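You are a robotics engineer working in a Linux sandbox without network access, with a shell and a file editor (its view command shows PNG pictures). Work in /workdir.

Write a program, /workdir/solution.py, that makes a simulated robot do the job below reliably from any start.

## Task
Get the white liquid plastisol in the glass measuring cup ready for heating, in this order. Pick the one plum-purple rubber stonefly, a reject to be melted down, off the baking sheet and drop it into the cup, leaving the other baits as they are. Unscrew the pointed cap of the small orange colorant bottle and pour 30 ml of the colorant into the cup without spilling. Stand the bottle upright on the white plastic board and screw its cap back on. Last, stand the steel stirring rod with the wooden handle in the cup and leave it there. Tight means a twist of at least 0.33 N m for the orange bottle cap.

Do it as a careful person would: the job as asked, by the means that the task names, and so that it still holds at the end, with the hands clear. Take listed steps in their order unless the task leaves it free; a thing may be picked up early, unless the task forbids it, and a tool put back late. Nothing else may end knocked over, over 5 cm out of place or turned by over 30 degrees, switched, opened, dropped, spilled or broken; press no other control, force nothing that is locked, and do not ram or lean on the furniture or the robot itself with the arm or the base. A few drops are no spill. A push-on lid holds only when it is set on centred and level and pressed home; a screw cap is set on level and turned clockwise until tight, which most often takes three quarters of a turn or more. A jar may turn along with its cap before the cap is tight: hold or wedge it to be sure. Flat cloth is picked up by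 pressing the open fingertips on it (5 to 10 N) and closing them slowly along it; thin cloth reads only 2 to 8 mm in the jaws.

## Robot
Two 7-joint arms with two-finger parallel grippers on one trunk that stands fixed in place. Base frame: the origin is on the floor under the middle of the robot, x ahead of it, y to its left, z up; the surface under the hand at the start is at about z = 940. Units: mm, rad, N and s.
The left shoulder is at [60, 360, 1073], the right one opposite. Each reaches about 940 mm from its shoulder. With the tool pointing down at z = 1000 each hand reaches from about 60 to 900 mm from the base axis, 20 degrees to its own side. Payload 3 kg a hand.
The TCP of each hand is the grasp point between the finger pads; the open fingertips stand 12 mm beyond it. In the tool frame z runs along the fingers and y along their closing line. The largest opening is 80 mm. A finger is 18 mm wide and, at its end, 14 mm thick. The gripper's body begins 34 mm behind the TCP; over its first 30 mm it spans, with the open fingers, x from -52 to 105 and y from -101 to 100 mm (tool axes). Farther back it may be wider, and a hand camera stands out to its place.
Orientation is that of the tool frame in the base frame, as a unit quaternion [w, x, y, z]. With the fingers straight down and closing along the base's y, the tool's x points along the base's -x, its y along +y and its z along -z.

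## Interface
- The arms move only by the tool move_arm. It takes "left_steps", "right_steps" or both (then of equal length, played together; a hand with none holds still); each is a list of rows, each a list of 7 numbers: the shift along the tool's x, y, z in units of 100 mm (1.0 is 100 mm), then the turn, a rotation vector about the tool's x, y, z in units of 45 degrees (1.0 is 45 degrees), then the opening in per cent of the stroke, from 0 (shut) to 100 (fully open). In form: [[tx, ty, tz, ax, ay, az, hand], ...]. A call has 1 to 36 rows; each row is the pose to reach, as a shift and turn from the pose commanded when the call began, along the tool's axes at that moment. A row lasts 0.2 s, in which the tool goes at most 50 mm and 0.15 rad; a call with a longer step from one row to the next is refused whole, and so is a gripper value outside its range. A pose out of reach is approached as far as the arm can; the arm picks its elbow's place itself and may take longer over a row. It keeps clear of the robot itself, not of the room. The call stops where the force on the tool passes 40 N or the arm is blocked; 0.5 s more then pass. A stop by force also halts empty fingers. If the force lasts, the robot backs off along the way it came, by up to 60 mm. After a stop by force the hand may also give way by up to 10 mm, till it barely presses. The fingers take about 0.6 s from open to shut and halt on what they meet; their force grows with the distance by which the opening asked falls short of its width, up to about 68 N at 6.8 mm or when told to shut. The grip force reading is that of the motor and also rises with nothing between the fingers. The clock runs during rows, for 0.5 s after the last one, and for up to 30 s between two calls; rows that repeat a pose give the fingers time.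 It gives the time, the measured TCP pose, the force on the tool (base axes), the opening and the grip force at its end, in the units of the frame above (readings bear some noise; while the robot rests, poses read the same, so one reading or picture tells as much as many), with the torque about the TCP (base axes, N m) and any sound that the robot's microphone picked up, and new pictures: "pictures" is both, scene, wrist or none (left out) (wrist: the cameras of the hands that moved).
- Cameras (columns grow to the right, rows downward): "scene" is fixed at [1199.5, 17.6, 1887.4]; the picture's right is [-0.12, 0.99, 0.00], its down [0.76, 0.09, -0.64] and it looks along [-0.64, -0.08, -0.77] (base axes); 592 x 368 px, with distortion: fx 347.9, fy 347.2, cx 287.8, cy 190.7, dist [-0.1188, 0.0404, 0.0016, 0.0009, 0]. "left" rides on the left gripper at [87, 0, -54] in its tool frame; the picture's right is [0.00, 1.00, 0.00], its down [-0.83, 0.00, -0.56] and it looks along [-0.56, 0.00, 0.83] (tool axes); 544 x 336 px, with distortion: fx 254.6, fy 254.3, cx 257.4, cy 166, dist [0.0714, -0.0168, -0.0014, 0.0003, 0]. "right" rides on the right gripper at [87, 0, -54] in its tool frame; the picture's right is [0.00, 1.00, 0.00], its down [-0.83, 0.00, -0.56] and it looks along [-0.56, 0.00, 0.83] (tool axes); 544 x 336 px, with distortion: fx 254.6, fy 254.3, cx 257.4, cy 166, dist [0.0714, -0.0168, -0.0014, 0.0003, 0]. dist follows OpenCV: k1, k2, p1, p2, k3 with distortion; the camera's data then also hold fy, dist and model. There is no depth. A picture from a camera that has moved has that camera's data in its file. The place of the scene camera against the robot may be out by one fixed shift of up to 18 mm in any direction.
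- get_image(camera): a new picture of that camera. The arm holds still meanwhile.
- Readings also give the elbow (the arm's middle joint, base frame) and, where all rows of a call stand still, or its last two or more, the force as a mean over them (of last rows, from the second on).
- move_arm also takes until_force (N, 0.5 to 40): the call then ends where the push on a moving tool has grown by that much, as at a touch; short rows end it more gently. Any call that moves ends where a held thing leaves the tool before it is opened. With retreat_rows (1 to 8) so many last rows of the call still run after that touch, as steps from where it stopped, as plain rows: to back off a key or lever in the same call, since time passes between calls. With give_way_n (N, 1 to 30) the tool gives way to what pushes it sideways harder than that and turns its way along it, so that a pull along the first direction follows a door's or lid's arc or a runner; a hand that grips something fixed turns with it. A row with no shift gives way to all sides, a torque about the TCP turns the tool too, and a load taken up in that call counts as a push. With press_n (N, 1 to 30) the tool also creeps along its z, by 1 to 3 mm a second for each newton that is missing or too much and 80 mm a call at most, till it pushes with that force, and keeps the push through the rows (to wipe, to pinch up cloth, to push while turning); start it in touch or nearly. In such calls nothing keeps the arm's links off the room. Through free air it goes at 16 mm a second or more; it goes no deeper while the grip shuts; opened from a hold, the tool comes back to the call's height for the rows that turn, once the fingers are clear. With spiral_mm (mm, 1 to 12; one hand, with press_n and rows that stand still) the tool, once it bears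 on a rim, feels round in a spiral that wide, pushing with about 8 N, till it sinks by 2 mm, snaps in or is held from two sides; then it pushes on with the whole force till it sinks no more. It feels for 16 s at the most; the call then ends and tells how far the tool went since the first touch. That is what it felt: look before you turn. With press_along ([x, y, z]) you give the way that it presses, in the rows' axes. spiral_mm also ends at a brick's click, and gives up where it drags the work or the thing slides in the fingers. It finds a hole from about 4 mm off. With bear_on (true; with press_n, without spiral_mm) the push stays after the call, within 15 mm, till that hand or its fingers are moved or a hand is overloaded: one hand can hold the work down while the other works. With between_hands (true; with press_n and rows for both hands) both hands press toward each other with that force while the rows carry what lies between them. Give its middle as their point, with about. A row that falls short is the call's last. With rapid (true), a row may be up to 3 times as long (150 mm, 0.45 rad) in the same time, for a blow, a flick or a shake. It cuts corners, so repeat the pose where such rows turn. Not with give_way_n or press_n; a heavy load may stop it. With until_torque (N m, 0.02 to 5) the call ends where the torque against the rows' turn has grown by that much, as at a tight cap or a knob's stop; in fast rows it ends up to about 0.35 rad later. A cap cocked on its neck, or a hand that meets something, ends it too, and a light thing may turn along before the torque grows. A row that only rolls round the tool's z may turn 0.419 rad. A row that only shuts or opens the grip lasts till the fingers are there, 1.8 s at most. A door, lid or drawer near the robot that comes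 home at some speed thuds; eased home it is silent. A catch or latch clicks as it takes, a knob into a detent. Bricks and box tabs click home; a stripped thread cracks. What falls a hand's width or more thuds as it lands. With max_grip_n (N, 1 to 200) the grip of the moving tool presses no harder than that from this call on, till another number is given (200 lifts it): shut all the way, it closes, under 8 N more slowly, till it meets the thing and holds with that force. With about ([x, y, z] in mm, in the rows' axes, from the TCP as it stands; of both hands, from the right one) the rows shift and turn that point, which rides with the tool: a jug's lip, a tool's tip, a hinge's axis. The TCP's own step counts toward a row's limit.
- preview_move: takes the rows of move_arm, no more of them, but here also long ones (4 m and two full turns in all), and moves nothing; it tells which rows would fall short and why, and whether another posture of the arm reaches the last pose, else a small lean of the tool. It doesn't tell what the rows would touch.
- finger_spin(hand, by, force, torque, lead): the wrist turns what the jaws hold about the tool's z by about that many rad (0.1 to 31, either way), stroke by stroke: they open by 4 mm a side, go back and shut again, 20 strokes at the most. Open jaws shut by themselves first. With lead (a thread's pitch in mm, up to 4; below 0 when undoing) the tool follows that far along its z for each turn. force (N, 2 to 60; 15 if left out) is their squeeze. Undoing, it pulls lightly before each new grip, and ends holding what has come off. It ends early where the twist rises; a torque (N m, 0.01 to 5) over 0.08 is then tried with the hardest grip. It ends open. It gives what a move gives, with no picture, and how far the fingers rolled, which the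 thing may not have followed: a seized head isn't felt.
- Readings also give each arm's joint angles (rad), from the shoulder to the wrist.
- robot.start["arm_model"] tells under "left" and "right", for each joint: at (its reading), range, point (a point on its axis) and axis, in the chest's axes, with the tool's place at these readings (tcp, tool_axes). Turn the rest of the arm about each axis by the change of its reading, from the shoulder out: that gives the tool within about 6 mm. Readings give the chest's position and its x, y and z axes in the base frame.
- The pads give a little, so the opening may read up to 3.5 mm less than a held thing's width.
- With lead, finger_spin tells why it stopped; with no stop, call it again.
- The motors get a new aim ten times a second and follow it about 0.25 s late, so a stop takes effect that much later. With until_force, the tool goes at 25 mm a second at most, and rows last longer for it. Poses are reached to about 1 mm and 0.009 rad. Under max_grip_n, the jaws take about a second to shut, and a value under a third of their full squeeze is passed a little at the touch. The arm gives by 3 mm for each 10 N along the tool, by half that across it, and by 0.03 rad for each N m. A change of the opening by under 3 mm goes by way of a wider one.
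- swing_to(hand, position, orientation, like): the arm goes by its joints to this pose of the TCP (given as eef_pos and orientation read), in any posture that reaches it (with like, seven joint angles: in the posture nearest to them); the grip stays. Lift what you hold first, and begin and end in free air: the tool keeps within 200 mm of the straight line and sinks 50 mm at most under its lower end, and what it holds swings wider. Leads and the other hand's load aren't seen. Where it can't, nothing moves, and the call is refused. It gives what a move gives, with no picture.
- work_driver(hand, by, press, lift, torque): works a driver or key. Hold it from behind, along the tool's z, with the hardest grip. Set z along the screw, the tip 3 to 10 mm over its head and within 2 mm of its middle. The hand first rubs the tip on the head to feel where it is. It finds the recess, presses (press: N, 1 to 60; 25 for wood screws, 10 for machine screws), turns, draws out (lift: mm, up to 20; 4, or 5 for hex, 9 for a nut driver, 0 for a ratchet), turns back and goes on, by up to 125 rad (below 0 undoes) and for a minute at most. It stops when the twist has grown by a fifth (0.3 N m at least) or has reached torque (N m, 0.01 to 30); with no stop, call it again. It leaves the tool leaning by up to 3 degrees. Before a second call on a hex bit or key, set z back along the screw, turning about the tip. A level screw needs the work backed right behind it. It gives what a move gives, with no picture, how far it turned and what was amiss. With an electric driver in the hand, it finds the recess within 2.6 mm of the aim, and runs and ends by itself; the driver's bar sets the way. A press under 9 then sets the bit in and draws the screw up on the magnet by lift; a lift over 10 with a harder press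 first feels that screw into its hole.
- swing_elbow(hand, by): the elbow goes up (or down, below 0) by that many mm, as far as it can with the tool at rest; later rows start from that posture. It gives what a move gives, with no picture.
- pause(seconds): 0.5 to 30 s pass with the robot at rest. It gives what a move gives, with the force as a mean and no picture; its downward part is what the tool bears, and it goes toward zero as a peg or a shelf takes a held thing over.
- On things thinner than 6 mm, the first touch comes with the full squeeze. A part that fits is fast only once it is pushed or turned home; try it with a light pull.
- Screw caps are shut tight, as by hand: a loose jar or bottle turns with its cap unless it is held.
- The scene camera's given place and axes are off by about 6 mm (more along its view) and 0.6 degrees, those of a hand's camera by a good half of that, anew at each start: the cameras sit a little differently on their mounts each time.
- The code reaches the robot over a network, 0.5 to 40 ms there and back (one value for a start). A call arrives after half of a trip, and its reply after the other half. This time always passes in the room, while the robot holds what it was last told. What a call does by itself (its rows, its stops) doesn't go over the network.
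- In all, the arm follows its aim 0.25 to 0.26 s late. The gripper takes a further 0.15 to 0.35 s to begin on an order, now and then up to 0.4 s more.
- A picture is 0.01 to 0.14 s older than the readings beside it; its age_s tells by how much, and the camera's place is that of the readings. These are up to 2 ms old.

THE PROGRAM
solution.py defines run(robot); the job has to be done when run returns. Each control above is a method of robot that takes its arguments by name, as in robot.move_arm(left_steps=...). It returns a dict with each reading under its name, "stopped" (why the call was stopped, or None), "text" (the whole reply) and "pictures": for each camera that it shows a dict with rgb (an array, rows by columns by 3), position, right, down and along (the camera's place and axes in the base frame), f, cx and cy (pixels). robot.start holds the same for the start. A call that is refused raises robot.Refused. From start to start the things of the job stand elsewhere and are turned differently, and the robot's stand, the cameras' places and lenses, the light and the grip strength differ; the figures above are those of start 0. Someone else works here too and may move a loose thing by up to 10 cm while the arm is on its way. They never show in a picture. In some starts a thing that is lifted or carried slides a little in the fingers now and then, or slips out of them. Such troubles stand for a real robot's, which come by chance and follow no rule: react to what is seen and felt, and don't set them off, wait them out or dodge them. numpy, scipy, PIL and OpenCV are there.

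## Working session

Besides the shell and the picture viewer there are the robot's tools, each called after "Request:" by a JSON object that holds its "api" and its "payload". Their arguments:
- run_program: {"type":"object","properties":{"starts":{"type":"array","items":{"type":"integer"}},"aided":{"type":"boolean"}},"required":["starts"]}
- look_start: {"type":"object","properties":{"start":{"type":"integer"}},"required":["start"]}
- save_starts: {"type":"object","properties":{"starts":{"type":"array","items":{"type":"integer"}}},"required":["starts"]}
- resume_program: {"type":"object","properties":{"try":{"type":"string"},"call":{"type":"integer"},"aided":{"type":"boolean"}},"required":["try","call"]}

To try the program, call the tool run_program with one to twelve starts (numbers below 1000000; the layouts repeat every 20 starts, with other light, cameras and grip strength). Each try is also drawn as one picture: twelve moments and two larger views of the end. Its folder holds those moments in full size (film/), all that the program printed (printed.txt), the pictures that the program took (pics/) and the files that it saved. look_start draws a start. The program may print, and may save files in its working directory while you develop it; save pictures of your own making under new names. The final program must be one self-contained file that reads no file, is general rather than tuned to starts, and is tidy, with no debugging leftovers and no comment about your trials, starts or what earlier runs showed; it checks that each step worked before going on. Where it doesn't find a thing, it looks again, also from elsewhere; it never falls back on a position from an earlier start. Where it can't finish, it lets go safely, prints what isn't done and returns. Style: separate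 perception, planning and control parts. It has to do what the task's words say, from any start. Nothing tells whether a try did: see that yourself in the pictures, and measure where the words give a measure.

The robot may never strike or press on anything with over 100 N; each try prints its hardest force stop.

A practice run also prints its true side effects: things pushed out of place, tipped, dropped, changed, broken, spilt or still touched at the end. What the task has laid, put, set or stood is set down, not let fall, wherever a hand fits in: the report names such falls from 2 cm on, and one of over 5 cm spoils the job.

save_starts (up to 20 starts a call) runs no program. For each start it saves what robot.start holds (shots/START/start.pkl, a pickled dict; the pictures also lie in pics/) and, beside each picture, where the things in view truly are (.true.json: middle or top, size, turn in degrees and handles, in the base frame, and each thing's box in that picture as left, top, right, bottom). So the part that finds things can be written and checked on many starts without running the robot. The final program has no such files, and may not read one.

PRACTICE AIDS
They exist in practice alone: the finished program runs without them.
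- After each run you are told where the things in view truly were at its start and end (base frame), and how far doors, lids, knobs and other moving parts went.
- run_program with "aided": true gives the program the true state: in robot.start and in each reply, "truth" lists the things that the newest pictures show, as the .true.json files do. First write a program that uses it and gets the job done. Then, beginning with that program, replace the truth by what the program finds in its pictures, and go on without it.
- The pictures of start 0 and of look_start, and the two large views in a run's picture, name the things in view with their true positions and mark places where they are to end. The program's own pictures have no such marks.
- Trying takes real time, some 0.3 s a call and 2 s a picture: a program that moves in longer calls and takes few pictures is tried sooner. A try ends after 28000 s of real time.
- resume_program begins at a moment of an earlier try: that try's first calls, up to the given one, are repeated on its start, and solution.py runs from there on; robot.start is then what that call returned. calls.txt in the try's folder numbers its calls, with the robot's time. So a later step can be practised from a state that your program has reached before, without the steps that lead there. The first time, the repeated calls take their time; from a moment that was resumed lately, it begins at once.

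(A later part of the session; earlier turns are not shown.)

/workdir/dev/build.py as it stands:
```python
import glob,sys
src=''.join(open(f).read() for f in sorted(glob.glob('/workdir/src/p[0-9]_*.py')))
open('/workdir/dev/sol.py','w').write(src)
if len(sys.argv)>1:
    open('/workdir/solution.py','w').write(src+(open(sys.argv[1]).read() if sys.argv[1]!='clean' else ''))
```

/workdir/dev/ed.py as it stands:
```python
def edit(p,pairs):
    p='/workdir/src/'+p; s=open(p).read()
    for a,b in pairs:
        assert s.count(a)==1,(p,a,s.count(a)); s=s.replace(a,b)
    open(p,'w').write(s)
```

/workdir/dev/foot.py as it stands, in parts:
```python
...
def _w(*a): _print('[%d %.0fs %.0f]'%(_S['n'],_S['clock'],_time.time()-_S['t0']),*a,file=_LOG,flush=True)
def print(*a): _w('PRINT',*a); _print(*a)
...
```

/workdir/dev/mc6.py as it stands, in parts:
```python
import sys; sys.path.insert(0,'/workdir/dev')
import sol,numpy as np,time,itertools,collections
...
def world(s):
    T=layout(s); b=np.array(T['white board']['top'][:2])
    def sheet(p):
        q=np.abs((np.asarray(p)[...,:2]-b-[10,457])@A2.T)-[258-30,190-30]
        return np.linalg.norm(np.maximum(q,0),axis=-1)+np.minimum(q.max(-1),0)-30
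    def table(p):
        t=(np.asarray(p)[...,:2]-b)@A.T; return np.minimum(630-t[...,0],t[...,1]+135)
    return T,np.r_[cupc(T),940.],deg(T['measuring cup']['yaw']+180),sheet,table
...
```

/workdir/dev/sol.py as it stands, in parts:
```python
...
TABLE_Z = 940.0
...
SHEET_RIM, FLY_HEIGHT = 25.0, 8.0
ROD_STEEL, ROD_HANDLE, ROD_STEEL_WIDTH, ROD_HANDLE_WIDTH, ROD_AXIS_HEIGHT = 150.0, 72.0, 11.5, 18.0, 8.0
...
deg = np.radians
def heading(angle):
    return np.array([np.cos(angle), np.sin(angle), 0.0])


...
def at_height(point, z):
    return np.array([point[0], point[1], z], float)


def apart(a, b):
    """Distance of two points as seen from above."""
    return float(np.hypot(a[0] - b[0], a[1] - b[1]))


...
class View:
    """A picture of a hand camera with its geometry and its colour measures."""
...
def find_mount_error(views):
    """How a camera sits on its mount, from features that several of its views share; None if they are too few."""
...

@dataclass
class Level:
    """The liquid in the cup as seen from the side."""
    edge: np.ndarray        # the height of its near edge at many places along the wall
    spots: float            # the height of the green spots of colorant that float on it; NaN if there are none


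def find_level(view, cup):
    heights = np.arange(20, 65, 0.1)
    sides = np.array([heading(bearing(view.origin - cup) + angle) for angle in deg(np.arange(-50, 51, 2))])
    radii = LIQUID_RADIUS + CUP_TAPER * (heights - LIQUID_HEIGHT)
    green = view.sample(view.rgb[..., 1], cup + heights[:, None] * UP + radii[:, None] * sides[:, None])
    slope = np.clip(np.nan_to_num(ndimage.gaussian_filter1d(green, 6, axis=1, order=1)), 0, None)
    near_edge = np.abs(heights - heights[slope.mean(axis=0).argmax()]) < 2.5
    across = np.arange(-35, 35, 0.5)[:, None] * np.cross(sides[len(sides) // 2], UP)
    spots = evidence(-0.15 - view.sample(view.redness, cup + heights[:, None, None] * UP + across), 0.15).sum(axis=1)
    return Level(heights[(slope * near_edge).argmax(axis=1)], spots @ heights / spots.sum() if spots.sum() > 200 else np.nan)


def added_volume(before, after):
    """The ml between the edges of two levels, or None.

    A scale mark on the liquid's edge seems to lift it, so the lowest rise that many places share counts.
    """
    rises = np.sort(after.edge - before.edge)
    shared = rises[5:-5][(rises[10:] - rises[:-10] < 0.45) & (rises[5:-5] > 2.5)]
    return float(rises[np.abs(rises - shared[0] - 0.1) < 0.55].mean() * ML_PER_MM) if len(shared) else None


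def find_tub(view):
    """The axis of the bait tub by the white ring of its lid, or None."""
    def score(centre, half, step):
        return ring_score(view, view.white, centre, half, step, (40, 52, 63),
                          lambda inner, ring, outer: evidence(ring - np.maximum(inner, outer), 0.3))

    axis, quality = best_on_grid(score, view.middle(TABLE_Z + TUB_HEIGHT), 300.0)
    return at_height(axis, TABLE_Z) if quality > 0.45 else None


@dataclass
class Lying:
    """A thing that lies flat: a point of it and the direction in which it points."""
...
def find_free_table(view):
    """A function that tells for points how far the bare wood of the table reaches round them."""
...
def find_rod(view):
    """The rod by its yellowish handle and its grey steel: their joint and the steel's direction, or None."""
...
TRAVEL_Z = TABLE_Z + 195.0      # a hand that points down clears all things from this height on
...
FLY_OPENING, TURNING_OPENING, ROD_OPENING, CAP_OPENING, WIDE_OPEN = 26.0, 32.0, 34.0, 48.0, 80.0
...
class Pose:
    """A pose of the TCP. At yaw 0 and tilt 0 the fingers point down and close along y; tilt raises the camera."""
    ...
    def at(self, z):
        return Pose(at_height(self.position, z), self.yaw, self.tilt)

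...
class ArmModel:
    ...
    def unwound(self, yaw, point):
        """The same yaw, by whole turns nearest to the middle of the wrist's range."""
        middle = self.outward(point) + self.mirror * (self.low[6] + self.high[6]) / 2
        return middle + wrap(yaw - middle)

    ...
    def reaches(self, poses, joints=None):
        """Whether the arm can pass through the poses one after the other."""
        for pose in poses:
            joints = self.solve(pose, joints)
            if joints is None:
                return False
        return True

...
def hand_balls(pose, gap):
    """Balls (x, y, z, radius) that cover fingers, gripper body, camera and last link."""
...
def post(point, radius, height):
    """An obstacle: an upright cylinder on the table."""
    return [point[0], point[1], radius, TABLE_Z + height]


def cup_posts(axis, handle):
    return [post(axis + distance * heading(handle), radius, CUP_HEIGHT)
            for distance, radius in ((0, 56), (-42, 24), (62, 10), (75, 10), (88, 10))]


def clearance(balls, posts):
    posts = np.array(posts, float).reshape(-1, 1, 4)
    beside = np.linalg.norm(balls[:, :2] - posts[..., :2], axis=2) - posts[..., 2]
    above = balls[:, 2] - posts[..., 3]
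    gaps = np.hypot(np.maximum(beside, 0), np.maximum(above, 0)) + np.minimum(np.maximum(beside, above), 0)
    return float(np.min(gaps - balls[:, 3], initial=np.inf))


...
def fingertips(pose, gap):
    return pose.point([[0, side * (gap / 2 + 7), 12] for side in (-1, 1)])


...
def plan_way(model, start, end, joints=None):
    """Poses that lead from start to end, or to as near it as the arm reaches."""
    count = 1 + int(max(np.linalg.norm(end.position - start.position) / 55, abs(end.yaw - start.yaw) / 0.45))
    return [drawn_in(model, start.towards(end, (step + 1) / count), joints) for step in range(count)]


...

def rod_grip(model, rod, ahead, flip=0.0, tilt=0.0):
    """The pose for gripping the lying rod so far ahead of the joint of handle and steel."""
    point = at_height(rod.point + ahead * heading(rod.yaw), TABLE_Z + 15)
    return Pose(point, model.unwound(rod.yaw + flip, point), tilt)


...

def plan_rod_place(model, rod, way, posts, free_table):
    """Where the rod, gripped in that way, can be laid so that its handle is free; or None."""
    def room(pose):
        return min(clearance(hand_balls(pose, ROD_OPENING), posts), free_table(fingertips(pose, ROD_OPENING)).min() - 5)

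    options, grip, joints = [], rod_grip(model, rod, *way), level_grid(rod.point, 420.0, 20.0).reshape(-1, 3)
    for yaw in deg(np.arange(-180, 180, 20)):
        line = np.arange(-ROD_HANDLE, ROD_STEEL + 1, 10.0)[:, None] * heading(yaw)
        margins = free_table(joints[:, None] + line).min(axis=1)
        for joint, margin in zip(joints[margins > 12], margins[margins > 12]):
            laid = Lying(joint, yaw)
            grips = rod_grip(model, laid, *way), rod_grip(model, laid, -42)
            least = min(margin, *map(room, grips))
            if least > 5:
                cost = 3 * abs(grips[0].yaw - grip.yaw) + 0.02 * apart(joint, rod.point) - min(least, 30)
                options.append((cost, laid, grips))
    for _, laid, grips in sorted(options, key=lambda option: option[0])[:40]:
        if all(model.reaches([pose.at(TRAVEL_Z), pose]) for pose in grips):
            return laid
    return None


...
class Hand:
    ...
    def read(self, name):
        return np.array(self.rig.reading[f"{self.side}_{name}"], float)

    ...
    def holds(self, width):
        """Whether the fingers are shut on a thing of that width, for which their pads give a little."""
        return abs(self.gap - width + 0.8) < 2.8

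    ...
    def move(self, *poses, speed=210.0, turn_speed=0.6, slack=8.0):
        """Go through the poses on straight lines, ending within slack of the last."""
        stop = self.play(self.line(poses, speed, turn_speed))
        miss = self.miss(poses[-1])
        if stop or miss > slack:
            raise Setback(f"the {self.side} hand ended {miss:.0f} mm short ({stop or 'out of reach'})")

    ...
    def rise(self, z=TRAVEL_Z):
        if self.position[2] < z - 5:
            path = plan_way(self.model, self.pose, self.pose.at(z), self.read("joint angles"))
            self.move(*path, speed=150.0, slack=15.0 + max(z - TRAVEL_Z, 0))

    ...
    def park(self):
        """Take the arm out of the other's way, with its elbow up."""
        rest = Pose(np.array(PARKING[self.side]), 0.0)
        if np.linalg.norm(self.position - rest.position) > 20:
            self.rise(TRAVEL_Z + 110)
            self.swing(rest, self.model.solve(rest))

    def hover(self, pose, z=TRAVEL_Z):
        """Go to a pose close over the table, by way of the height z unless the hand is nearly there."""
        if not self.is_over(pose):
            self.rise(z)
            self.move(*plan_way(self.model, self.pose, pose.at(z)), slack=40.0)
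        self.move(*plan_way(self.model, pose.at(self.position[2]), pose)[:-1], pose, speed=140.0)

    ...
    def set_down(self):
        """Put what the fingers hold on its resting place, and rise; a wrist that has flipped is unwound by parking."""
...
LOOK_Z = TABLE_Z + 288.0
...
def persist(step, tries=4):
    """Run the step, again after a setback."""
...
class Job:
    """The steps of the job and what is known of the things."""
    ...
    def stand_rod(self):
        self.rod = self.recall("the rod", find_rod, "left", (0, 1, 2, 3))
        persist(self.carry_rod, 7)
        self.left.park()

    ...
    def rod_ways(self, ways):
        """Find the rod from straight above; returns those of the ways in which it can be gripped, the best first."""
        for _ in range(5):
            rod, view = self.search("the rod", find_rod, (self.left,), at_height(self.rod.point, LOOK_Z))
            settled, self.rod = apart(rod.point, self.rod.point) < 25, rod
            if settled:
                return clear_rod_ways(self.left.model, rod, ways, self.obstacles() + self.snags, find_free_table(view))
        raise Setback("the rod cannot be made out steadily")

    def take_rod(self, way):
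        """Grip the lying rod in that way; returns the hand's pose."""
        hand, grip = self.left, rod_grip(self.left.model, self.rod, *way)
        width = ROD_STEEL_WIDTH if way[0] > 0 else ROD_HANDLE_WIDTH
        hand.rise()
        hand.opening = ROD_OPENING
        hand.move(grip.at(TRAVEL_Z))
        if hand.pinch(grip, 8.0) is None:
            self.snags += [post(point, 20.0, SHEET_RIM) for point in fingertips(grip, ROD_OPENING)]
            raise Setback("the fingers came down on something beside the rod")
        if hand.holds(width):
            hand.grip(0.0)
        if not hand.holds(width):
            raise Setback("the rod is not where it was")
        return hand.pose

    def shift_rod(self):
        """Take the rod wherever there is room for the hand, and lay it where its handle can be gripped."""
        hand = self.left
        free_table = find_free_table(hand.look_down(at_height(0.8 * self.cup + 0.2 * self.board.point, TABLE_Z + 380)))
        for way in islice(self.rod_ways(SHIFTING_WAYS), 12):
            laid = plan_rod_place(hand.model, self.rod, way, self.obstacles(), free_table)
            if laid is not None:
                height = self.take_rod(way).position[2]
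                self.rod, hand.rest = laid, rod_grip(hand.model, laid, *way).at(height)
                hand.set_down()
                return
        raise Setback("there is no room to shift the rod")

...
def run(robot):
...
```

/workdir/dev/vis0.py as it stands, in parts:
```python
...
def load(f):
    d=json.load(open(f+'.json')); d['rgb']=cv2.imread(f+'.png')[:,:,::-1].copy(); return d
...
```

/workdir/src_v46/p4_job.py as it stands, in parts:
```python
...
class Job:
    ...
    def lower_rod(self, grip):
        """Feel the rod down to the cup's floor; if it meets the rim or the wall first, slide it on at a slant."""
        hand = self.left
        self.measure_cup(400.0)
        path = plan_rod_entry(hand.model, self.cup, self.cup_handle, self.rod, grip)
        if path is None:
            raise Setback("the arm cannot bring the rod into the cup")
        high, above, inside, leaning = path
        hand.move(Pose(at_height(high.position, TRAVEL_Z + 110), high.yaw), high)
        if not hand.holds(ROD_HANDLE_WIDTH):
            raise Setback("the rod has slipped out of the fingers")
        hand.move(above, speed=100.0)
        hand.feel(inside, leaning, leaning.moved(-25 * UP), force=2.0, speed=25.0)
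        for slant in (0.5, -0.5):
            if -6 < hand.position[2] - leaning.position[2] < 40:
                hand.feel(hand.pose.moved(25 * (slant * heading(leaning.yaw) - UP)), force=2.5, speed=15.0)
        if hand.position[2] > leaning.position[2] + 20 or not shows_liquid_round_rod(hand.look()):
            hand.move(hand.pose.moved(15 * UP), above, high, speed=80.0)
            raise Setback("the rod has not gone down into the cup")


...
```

```bash
cd /workdir; cat > /tmp/e.py <<'E'
import sys; sys.path.insert(0,'/workdir/dev')
from ed import edit
s=open('/workdir/src/p2_plan.py').read()
a=s.index('def rod_grip('); b=s.index('def plan_rod_place(')
new='''@dataclass
class RodWay:
    """A way to grip the lying rod: so far ahead of the joint of handle and steel, with the hand so flipped and tilted."""
    ahead: float
    flip: float
    tilt: float
    cost: float

    @property
    def width(self):
        return ROD_STEEL_WIDTH if self.ahead > 0 else ROD_HANDLE_WIDTH

    @property
    def opening(self):
        return min(2 * self.width, ROD_OPENING)

    def grip(self, model, rod):
        point = at_height(rod.point + self.ahead * heading(rod.yaw), TABLE_Z + 15)
        return Pose(point, model.unwound(rod.yaw + self.flip, point), self.tilt)


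HANDLE_WAYS = [RodWay(-back, 0.0, -tilt, 0.15 * abs(back - 42) + 10 * abs(tilt - deg(8)))
               for back, tilt in product((42, 32, 52, 60, 22), deg([0, 8, 15, 22]))]
SHIFTING_WAYS = [RodWay(ahead, flip, tilt, 0.03 * abs(ahead - 60) + 0.1 * flip + 15 * abs(tilt)) for ahead, flip, tilt
                 in product((-62, -45, -25, *range(20, 141, 8)), (0.0, np.pi), deg([0, 11, -11, 22, -22, 33]))]


def clear_rod_ways(model, rod, ways, posts, free_table):
    """Of the ways to grip the rod, those with room for the hand, the best first."""
    options = []
    for way in ways:
        grip = way.grip(model, rod)
        balls = hand_balls(grip, way.opening)
        room = min(clearance(balls + [0, 0, lift, 0], posts) for lift in (0, 25, 50, 75))
        for_fingers = np.minimum(free_table(fingertips(grip, way.opening)), 12).sum()
        if room >= 0:
            options.append((way.cost - min(room, 12) - for_fingers, grip, way))
    for _, grip, way in sorted(options, key=lambda option: option[0]):
        if model.reaches([grip.at(TRAVEL_Z), grip]):
            yield way


'''
open('/workdir/src/p2_plan.py','w').write(s[:a]+new+s[b:])
edit('p2_plan.py',[("[], rod_grip(model, rod, *way), level_grid","[], way.grip(model, rod), level_grid"),
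("grips = rod_grip(model, laid, *way), rod_grip(model, laid, -42)","grips = way.grip(model, laid), HANDLE_WAYS[0].grip(model, laid)")])
edit('p4_job.py',[
('''            settled, self.rod = apart(rod.point, self.rod.point) < 25, rod
            if settled:
''','''            shift, self.rod = apart(rod.point, self.rod.point), rod
            if shift > 10:
                self.snags = []
            if shift < 25:
'''),
('''        hand, grip = self.left, rod_grip(self.left.model, self.rod, *way)
        width = ROD_STEEL_WIDTH if way[0] > 0 else ROD_HANDLE_WIDTH
        hand.rise()
        hand.opening = ROD_OPENING
''','''        hand, grip = self.left, way.grip(self.left.model, self.rod)
        hand.rise()
        hand.opening = way.opening
'''),
("[post(point, 20.0, SHEET_RIM) for point in fingertips(grip, ROD_OPENING)]","[post(point, 10.0, SHEET_RIM) for point in fingertips(grip, way.opening)]"),
('''        if hand.holds(width):
            hand.grip(0.0)
        if not hand.holds(width):''','''        if hand.holds(way.width):
            hand.grip(0.0)
        if not hand.holds(way.width):'''),
("rod_grip(hand.model, laid, *way).at(height)","way.grip(hand.model, laid).at(height)"),
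("persist(self.carry_rod, 7)","persist(self.carry_rod, 8)"),
])
E
cp dev/sol.py dev/sol_old.py; python3 /tmp/e.py; python3 dev/build.py; python3 dev/names.py | grep -v "STEP\|MARGIN"; cat > dev/s5.py <<'E'
import sys; sys.path.insert(0,'/workdir/dev')
from mc6 import *
import sol_old as O
import warnings; warnings.simplefilter('ignore')
np.set_printoptions(precision=0,suppress=True,linewidth=200)
from multiprocessing import Pool
def one(run):
    out=[]
    r=run+'/pics/'; s=int(run.split('start')[1])
    fs=sorted(glob.glob(r+'*left.png')); err=find_mount_error([View(load(f),0,np.zeros(6)) for f in fs[1:7]])
    T,cup,h,sheet,table=world(s%20); posts=cup_posts(cup,h)
    fs=sorted(glob.glob(r+'*.png')); k=max(i for i,f in enumerate(fs) if 'right' in f)
    last=None
    for f in fs[k+1:k+12]:
        p=load(f)
        if abs(p['position'][2]-LOOK_Z)>10: continue
        v=View(p,80 if last is None else 34,err); rod=find_rod(v)
        if rod is None or (last and apart(last.point,rod.point)<10): continue
        last=rod; ft=find_free_table(v)
        o=next(O.clear_rod_ways(L,rod,O.HANDLE_WAYS,posts,ft),None) or next(O.clear_rod_ways(L,rod,O.SHIFTING_WAYS,posts,ft),None)
        w=next(clear_rod_ways(L,rod,HANDLE_WAYS,posts,ft),None) or next(clear_rod_ways(L,rod,SHIFTING_WAYS,posts,ft),None)
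        g=w.grip(L,rod); tips=fingertips(g,w.opening)
        out.append('%d %s old %d f%d t%d new %d f%d t%d room %.0f free %s sheet %s table %s'%(s,f[-12:-9],o[0],o[1],round(np.degrees(o[2])),w.ahead,w.flip,round(np.degrees(w.tilt)),clearance(hand_balls(g,w.opening),posts),ft(tips),sheet(tips),table(tips)))
    return out
with Pool(2) as P:
    for o in P.map(one,sorted(glob.glob('/workdir/runs/05[12]_*'))): print('\n'.join(o))
E
time OMP_NUM_THREADS=1 python3 dev/s5.py
```

```text
lines 2024 longest 125
280 213 old -42 f0 t-8 new -42 f0 t-8 room 24 free [15. 24.] sheet [213. 218.] table [55. 33.]
281 212 old -42 f0 t-8 new -42 f0 t-8 room 16 free [49. 48.] sheet [62. 72.] table [107. 155.]
282 216 old -22 f0 t-8 new -22 f0 t-8 room 88 free [ 9. 31.] sheet [127.  92.] table [ 2. 48.]
283 207 old -42 f0 t-8 new -42 f0 t-8 room 105 free [ 9. 21.] sheet [98. 50.] table [ 2. 35.]
283 224 old -42 f0 t-8 new -42 f0 t-8 room 135 free [ 0. 17.] sheet [111.  65.] table [-22.  10.]
284 212 old 95 f0 t0 new 92 f0 t0 room 15 free [16.  0.] sheet [33. 70.] table [29. -8.]
284 237 old -42 f0 t-8 new -42 f0 t-8 room 36 free [51. 51.] sheet [209. 187.] table [66. 86.]
285 216 old -42 f0 t-8 new -42 f0 t-8 room 16 free [48. 42.] sheet [211. 217.] table [57. 33.]
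286 209 old 95 f0 t0 new 92 f0 t0 room 19 free [16. 12.] sheet [101. 116.] table [60. 23.]
286 232 old -42 f0 t-8 new -42 f0 t-8 room 58 free [40. 43.] sheet [221. 231.] table [57. 46.]
287 214 old -42 f0 t-8 new -42 f0 t-8 room 35 free [23. 24.] sheet [212. 218.] table [56. 36.]
288 211 old -42 f0 t-8 new -42 f0 t-8 room 97 free [35. 49.] sheet [128.  96.] table [29. 72.]
288 224 old -42 f0 t-8 new -42 f0 t-8 room 151 free [25. 22.] sheet [82. 39.] table [17. 60.]
289 215 old -60 f0 t-8 new -52 f0 t-8 room 13 free [22. 17.] sheet [221. 227.] table [47. 41.]
290 212 old 125 f0 t0 new 116 f0 t0 room 16 free [12. 17.] sheet [55. 69.] table [76. 40.]
290 235 old -42 f0 t-8 new -42 f0 t-8 room 52 free [47. 48.] sheet [214. 223.] table [63. 53.]
291 218 old 140 f0 t0 new 140 f0 t0 room 74 free [12. 12.] sheet [14. 51.] table [45.  9.]
291 235 old 110 f0 t0 new 92 f0 t11 room 10 free [11. 15.] sheet [ 8. 40.] table [62. 25.]
292 220 old -32 f0 t0 new -32 f0 t0 room 83 free [31. 18.] sheet [233. 250.] table [35. 19.]
293 210 old -42 f0 t-8 new -42 f0 t-8 room 29 free [47. 46.] sheet [48. 96.] table [224. 177.]
294 215 old -60 f0 t-22 new -60 f0 t-22 room 59 free [16. 26.] sheet [227. 232.] table [41. 33.]
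295 215 old -42 f0 t-8 new -42 f0 t-8 room 18 free [35. 48.] sheet [121.  99.] table [28. 75.]
295 230 old -60 f0 t-22 new -60 f0 t-15 room 13 free [38. 14.] sheet [55. 40.] table [ 87. 133.]
296 210 old -60 f0 t-8 new -60 f0 t-8 room 16 free [33. 36.] sheet [230. 235.] table [38. 35.]
297 204 old -42 f0 t-8 new -42 f0 t-8 room 24 free [45. 44.] sheet [213. 219.] table [55. 35.]
298 218 old -42 f0 t-8 new -42 f0 t-8 room 45 free [46. 43.] sheet [212. 218.] table [56. 36.]
299 208 old 65 f3 t0 new 60 f3 t0 room 41 free [14. 13.] sheet [56. 19.] table [86. 91.]
299 233 old -42 f0 t-8 new -42 f0 t-8 room 36 free [20. 45.] sheet [215. 226.] table [64. 51.]
real	0m55.491s
user	1m28.331s
sys	0m16.990s
```

```bash
cd /workdir; grep "=== step stand_rod" runs/049*/log.txt; cat > dev/conf.py <<'E'
_RESUME=('049_start506','stand_rod')
_FORCE=[[RodWay(140,0.,0.,0)],[RodWay(140,f,deg(33),0) for f in(0,np.pi)],[RodWay(-62,f,deg(33),0) for f in(np.pi,0)],[RodWay(132,f,deg(-22),0) for f in(0,np.pi)],[RodWay(60,f,deg(33),0) for f in(np.pi,0)]]
_sr=Job.stand_rod
def _sr2(self):
    global SHIFTING_WAYS
    keep=SHIFTING_WAYS; self.rod=Lying(np.array([288.,110,948]),deg(48))
    for w in _FORCE:
        SHIFTING_WAYS=w; _w('FORCE',w[0])
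        try: self.shift_rod(); _w('LAID',self.rod)
        except Setback as e: _w('FAIL',e); self.left.set_down()
    SHIFTING_WAYS=keep
    persist(self.carry_rod,8); self.left.park()
Job.stand_rod=_sr2
E
python3 dev/build.py dev/foot.py
```

```text
runs/049_start501/log.txt:[169 365s 489] === step stand_rod
runs/049_start506/log.txt:[175 378s 507] === step stand_rod
runs/049_start521/log.txt:[171 368s 495] === step stand_rod
runs/049_start523/log.txt:[190 413s 563] === step stand_rod
runs/049_start524/log.txt:[171 355s 444] === step stand_rod
runs/049_start532/log.txt:[176 375s 456] === step stand_rod
runs/049_start548/log.txt:[173 394s 467] === step stand_rod
runs/049_start553/log.txt:[170 375s 486] === step stand_rod
```

Request:
{"api": "resume_program", "payload": {"try": "049_start506", "call": 175, "aided": true}}

```text
start 506: the program ran to its end; ended at 502 s after 67 calls; force stops 0; side effects: none; picture: runs/053_start506/film.png
truly, at the start (base frame, mm): plum stonefly middle [704.0, 218.0, 947.0], turned 37.0 degrees; measuring cup middle [406.0, 34.0, 998.0], turned -154.0 degrees; orange colorant bottle middle [556.0, -117.0, 1003.0], turned -140.0 degrees; white board top [742.0, -262.0, 950.0], turned -45.0 degrees; stirring rod middle [314.0, 139.0, 948.0], turned 48.0 degrees; orange bottle cap middle [556.0, -117.0, 1080.0], turned -140.0 degrees; plastic board middle [742.0, -262.0, 945.0], turned -45.0 degrees
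truly, at the end (base frame, mm): measuring cup middle [406.0, 34.0, 998.0], turned -154.0 degrees; orange colorant bottle middle [660.0, -224.0, 1014.0], turned -112.0 degrees; white board top [742.0, -262.0, 950.0], turned -45.0 degrees; stirring rod middle [359.0, 7.0, 1035.0], turned 33.0 degrees
truly, parts that move: hook drawer slides from 0 (shut) to 300 (open) mm: 0 at the start, 0 to 0 on the way, 0 at the end; tool drawer slides from 0 (shut) to 300 (open) mm: 0 at the start, 0 to 0 on the way, 0 at the end
Done.
```

```bash
cd /workdir; grep "FORCE\|LAID\|FAIL\|grip left\|feel\|find_rod\|PRINT" runs/053_start506/log.txt | cut -c1-190
```

```text
[175 0s 806] FORCE RodWay(ahead=140, flip=0.0, tilt=0.0, cost=0)
[179 384s 815]   find_rod Lying(point=array([289.01, 111.4 , 948.  ]), yaw=0.8377580409572781)
[184 396s 828]   feel left False [382.9 214.9 954.4] to end [ 0.21 -0.54 -0.6 ] F [0.  0.7 0.3]
[185 398s 831]   grip left (0.0, 8.0) 11.7
[186 399s 832]   grip left (0.0,) 11.1
[190 411s 850]   feel left True [597.9  10.9 953.6] to end [-1.11 -1.74  5.2 ] F [ 0.  -0.1 -0.5]
[192 413s 854]   grip left (0.0, 4.0) 11.5
[193 414s 855]   grip left (17.5,) 17.5
[194 415s 856]   grip left (31.1,) 30.8
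[195 418s 859] LAID Lying(point=array([ 529.01, -108.6 ,  948.  ]), yaw=np.float64(1.0471975511965976))
[195 418s 859] FORCE RodWay(ahead=140, flip=0, tilt=np.float64(0.5759586531581288), cost=0)
[199 422s 866]   find_rod Lying(point=array([ 524.87, -110.71,  948.  ]), yaw=0.9948376736367678)
[200 426s 870] FAIL the left hand ended 120 mm short (out of reach)
[200 426s 870] FORCE RodWay(ahead=-62, flip=3.141592653589793, tilt=np.float64(0.5759586531581288), cost=0)
[204 430s 877]   find_rod Lying(point=array([ 526.93, -111.01,  948.  ]), yaw=1.0210176124166828)
[205 434s 881] FAIL the left hand ended 120 mm short (out of reach)
[205 434s 881] FORCE RodWay(ahead=132, flip=0, tilt=np.float64(-0.3839724354387525), cost=0)
[209 438s 888]   find_rod Lying(point=array([ 526.77, -109.44,  948.  ]), yaw=1.0035643198967394)
[209 438s 888] FAIL there is no room to shift the rod
[209 438s 888] FORCE RodWay(ahead=60, flip=3.141592653589793, tilt=np.float64(0.5759586531581288), cost=0)
[213 444s 895]   find_rod Lying(point=array([ 526.52, -110.27,  948.  ]), yaw=1.012290966156711)
[214 448s 900] FAIL the left hand ended 121 mm short (out of reach)
[220 459s 915]   find_rod Lying(point=array([ 528.64, -111.76,  948.  ]), yaw=1.0471975511965976)
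[224 469s 925]   feel left False [ 506.8 -147.9  953.8] to end [-0.84  0.23 -1.2 ] F [ 0.   0.  -0.4]
[225 473s 929]   grip left (0.0, 8.0) 17.9
[226 474s 930]   grip left (0.0,) 17.0
[232 490s 959]   feel left True [ 348.7  -21.4 1139.5] to end [ 5.81  5.32 37.25] F [-1.  -0.4  0. ]
[233 491s 961]   feel left True [ 349.1  -20.5 1138. ] to end [-7.75 -8.58 23.5 ] F [ 0.2 -0.8  0.2]
[234 492s 963]   feel left True [ 349.3  -20.7 1137.6] to end [ 8.35  9.28 24.6 ] F [0.  1.  1.2]
[236 493s 965]   grip left (34.0,) 33.8
[242 502s 976] PRINT Done.
```

```bash
cd /workdir; sed -n '/^\[195/,/^\[220/p' runs/053_start506/log.txt | cut -c1-330; python3 - <<'E'
import sys; sys.path.insert(0,'/workdir/dev')
from mc6 import *
np.set_printoptions(precision=2); print(L.low,L.high)
E
```

```text
[195 418s 859] LAID Lying(point=array([ 529.01, -108.6 ,  948.  ]), yaw=np.float64(1.0471975511965976))
[195 418s 859] FORCE RodWay(ahead=140, flip=0, tilt=np.float64(0.5759586531581288), cost=0)
[197 420s 861]   pic left gap 30.8 cup [406  34 998] y-154 t0 | bottle [ 660 -224 1014] y-112 t0 | board [ 742 -262  950] y-45 t0 | rod [548 -78 948] y60 t0 | cap [ 660 -224 1091] y-36 t0
[199 422s 864]   pic left gap 30.8 cup [406  34 998] y-154 t0 | bottle [ 660 -224 1014] y-112 t0 | board [ 742 -262  950] y-45 t0 | rod [548 -78 948] y60 t0 | cap [ 660 -224 1091] y-36 t0
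[199 422s 866]   find_rod Lying(point=array([ 524.87, -110.71,  948.  ]), yaw=0.9948376736367678)
[199 422s 866]   plan_rod_place Lying(point=array([ 544.87, -130.71,  948.  ]), yaw=np.float64(0.6981317007977318))
[200 426s 870]   ! move_arm ['left hand out of reach, approached as far as the arm can: row 9 (row 9: the arm is stretched; short by 4.0 mm and 0.122 rad)']
[200 426s 870] FAIL the left hand ended 120 mm short (out of reach)
[200 426s 870] FORCE RodWay(ahead=-62, flip=3.141592653589793, tilt=np.float64(0.5759586531581288), cost=0)
[202 428s 872]   pic left gap 22.8 cup [406  34 998] y-154 t0 | bottle [ 660 -224 1014] y-112 t0 | board [ 742 -262  950] y-45 t0 | rod [548 -78 948] y60 t0 | cap [ 660 -224 1091] y-36 t0
[204 430s 875]   pic left gap 22.8 cup [406  34 998] y-154 t0 | bottle [ 660 -224 1014] y-112 t0 | board [ 742 -262  950] y-45 t0 | rod [548 -78 948] y60 t0 | cap [ 660 -224 1091] y-36 t0
[204 430s 877]   find_rod Lying(point=array([ 526.93, -111.01,  948.  ]), yaw=1.0210176124166828)
[204 430s 877]   plan_rod_place Lying(point=array([506.93, -91.01, 948.  ]), yaw=np.float64(1.0471975511965976))
[205 434s 881]   ! move_arm ['left hand out of reach, approached as far as the arm can: row 9 (row 9: the arm is stretched; short by 6.0 mm and 0.14 rad)']
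[205 434s 881] FAIL the left hand ended 120 mm short (out of reach)
[205 434s 881] FORCE RodWay(ahead=132, flip=0, tilt=np.float64(-0.3839724354387525), cost=0)
[207 436s 884]   pic left gap 33.5 cup [406  34 998] y-154 t0 | bottle [ 660 -224 1014] y-112 t0 | board [ 742 -262  950] y-45 t0 | rod [548 -78 948] y60 t0 | cap [ 660 -224 1091] y-36 t0
[209 438s 886]   pic left gap 33.5 cup [406  34 998] y-154 t0 | bottle [ 660 -224 1014] y-112 t0 | board [ 742 -262  950] y-45 t0 | rod [548 -78 948] y60 t0 | cap [ 660 -224 1091] y-36 t0
[209 438s 888]   find_rod Lying(point=array([ 526.77, -109.44,  948.  ]), yaw=1.0035643198967394)
[209 438s 888]   plan_rod_place None
[209 438s 888] FAIL there is no room to shift the rod
[209 438s 888] FORCE RodWay(ahead=60, flip=3.141592653589793, tilt=np.float64(0.5759586531581288), cost=0)
[211 442s 891]   pic left gap 33.5 cup [406  34 998] y-154 t0 | bottle [ 660 -224 1014] y-112 t0 | board [ 742 -262  950] y-45 t0 | rod [548 -78 948] y60 t0 | cap [ 660 -224 1091] y-36 t0
[213 444s 894]   pic left gap 33.5 cup [406  34 998] y-154 t0 | bottle [ 660 -224 1014] y-112 t0 | board [ 742 -262  950] y-45 t0 | rod [548 -78 948] y60 t0 | cap [ 660 -224 1091] y-36 t0
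[213 444s 895]   find_rod Lying(point=array([ 526.52, -110.27,  948.  ]), yaw=1.012290966156711)
[213 444s 896]   plan_rod_place Lying(point=array([ 486.52, -130.27,  948.  ]), yaw=np.float64(2.443460952792061))
[214 448s 900]   ! move_arm ['left hand out of reach, approached as far as the arm can: row 9 (row 9: the arm is stretched; short by 1.0 mm and 0.14 rad)']
[214 448s 900] FAIL the left hand ended 121 mm short (out of reach)
[218 456s 909]   pic left gap 23.0 cup [406  34 998] y-154 t0 | bottle [ 660 -224 1014] y-112 t0 | board [ 742 -262  950] y-45 t0 | rod [548 -78 948] y60 t0 | cap [ 660 -224 1091] y-36 t0
[218 456s 909]   find_cup [array([387.17,  25.74, 940.  ]), 1.74]
[218 456s 909]   find_cup_handle 0.42
[220 459s 913]   pic left gap 23.0 cup [406  34 998] y-154 t0 | bottle [ 660 -224 1014] y-112 t0 | board [ 742 -262  950] y-45 t0 | rod [548 -78 948] y60 t0 | cap [ 660 -224 1091] y-36 t0
[-2.86 -1.73 -2.86  0.1  -2.86 -0.58 -3.65] [2.86 1.73 2.86 3.04 2.86 3.12 2.08]
```

```bash
cd /workdir; cat > /tmp/e.py <<'E'
import sys; sys.path.insert(0,'/workdir/dev')
from ed import edit
edit('p4_job.py',[
('''        hand.rise()
        hand.opening = way.opening
        hand.move(grip.at(TRAVEL_Z))
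''','''        hand.opening = way.opening
        hand.hover(grip.at(TRAVEL_Z))
'''),
("        hand.move(Pose(at_height(high.position, TRAVEL_Z + 110), high.yaw), high)\n",
 "        hand.move(*plan_way(hand.model, hand.pose, Pose(at_height(high.position, TRAVEL_Z + 110), high.yaw)), high)\n"),
])
E
python3 /tmp/e.py; python3 dev/build.py dev/foot.py; python3 dev/names.py | grep -v "STEP\|MARGIN"
```

```text
lines 2023 longest 125
```

Request:
{"api": "resume_program", "payload": {"try": "049_start506", "call": 175, "aided": true}}

```text
start 506: the program ran to its end; ended at 629 s after 133 calls; force stops 0; side effects: none; picture: runs/054_start506/film.png
truly, at the start (base frame, mm): plum stonefly middle [704.0, 218.0, 947.0], turned 37.0 degrees; measuring cup middle [406.0, 34.0, 998.0], turned -154.0 degrees; orange colorant bottle middle [556.0, -117.0, 1003.0], turned -140.0 degrees; white board top [742.0, -262.0, 950.0], turned -45.0 degrees; stirring rod middle [314.0, 139.0, 948.0], turned 48.0 degrees; orange bottle cap middle [556.0, -117.0, 1080.0], turned -140.0 degrees; plastic board middle [742.0, -262.0, 945.0], turned -45.0 degrees
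truly, at the end (base frame, mm): measuring cup middle [406.0, 34.0, 998.0], turned -154.0 degrees; orange colorant bottle middle [660.0, -224.0, 1014.0], turned -112.0 degrees; white board top [742.0, -262.0, 950.0], turned -45.0 degrees; stirring rod middle [362.0, 3.0, 1035.0], turned 42.0 degrees
truly, parts that move: hook drawer slides from 0 (shut) to 300 (open) mm: 0 at the start, 0 to 0 on the way, 0 at the end; tool drawer slides from 0 (shut) to 300 (open) mm: 0 at the start, 0 to 0 on the way, 0 at the end
Done.
```

```bash
cd /workdir; grep "FORCE\|LAID\|FAIL\|grip left (0\|find_rod\|PRINT\|out of reach" runs/054_start506/log.txt | cut -c1-170
```

```text
[175 0s 1] FORCE RodWay(ahead=140, flip=0.0, tilt=0.0, cost=0)
[179 384s 11]   find_rod Lying(point=array([288.61, 111.76, 948.  ]), yaw=0.8464846872172498)
[185 398s 32]   grip left (0.0, 8.0) 11.7
[186 399s 35]   grip left (0.0,) 11.1
[192 413s 54]   grip left (0.0, 4.0) 11.7
[195 418s 59] LAID Lying(point=array([ 528.61, -108.24,  948.  ]), yaw=np.float64(1.0471975511965976))
[195 418s 59] FORCE RodWay(ahead=140, flip=0, tilt=np.float64(0.5759586531581288), cost=0)
[199 422s 67]   find_rod Lying(point=array([ 526.2 , -108.18,  948.  ]), yaw=1.0035643198967394)
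[207 443s 93]   grip left (0.0, 8.0) 10.9
[208 444s 95]   grip left (0.0,) 10.9
[214 456s 113]   grip left (0.0, 4.0) 11.8
[217 461s 118] LAID Lying(point=array([ 546.2 , -128.18,  948.  ]), yaw=np.float64(0.6981317007977318))
[217 461s 118] FORCE RodWay(ahead=-62, flip=3.141592653589793, tilt=np.float64(0.5759586531581288), cost=0)
[221 466s 126]   find_rod Lying(point=array([ 543.82, -125.57,  948.  ]), yaw=0.6632251157578452)
[228 480s 139]   grip left (0.0, 8.0) 18.0
[229 482s 141]   grip left (0.0,) 17.0
[235 494s 158]   grip left (0.0, 4.0) 17.9
[238 498s 163] LAID Lying(point=array([ 523.82, -105.57,  948.  ]), yaw=np.float64(1.0471975511965976))
[238 498s 163] FORCE RodWay(ahead=132, flip=0, tilt=np.float64(-0.3839724354387525), cost=0)
[242 502s 170]   find_rod Lying(point=array([ 521.95, -103.5 ,  948.  ]), yaw=1.0471975511965976)
[249 522s 189]   grip left (0.0, 8.0) 11.9
[250 523s 192]   grip left (0.0,) 10.6
[251 525s 194] FAIL the left hand ended 55 mm short (stopped in row 7 (left hand): the held thing left the tool; the commanded pose is now the measured one)
[252 526s 195] FORCE RodWay(ahead=60, flip=3.141592653589793, tilt=np.float64(0.5759586531581288), cost=0)
[256 531s 203]   find_rod Lying(point=array([522.84, -99.73, 948.  ]), yaw=1.064650843716541)
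[258 534s 209]   find_rod Lying(point=array([ 522.41, -100.84,  948.  ]), yaw=1.0733774899765125)
[267 554s 232]   grip left (0.0, 8.0) 12.0
[268 555s 234]   grip left (0.0,) 10.9
[274 567s 248]   grip left (0.0, 4.0) 11.9
[277 571s 253] LAID Lying(point=array([ 542.41, -120.84,  948.  ]), yaw=np.float64(0.6981317007977318))
[283 582s 265]   find_rod Lying(point=array([ 543.42, -118.55,  948.  ]), yaw=0.6981317007977318)
[291 599s 279]   grip left (0.0, 8.0) 17.9
[292 600s 281]   grip left (0.0,) 17.1
[308 629s 331] PRINT Done.
```

```bash
cd /workdir; : > dev/conf.py; python3 dev/build.py clean; cp -r src src_v55; md5sum solution.py
```

```text
b3a00c25516f421642c0aec60cc42095  solution.py
```

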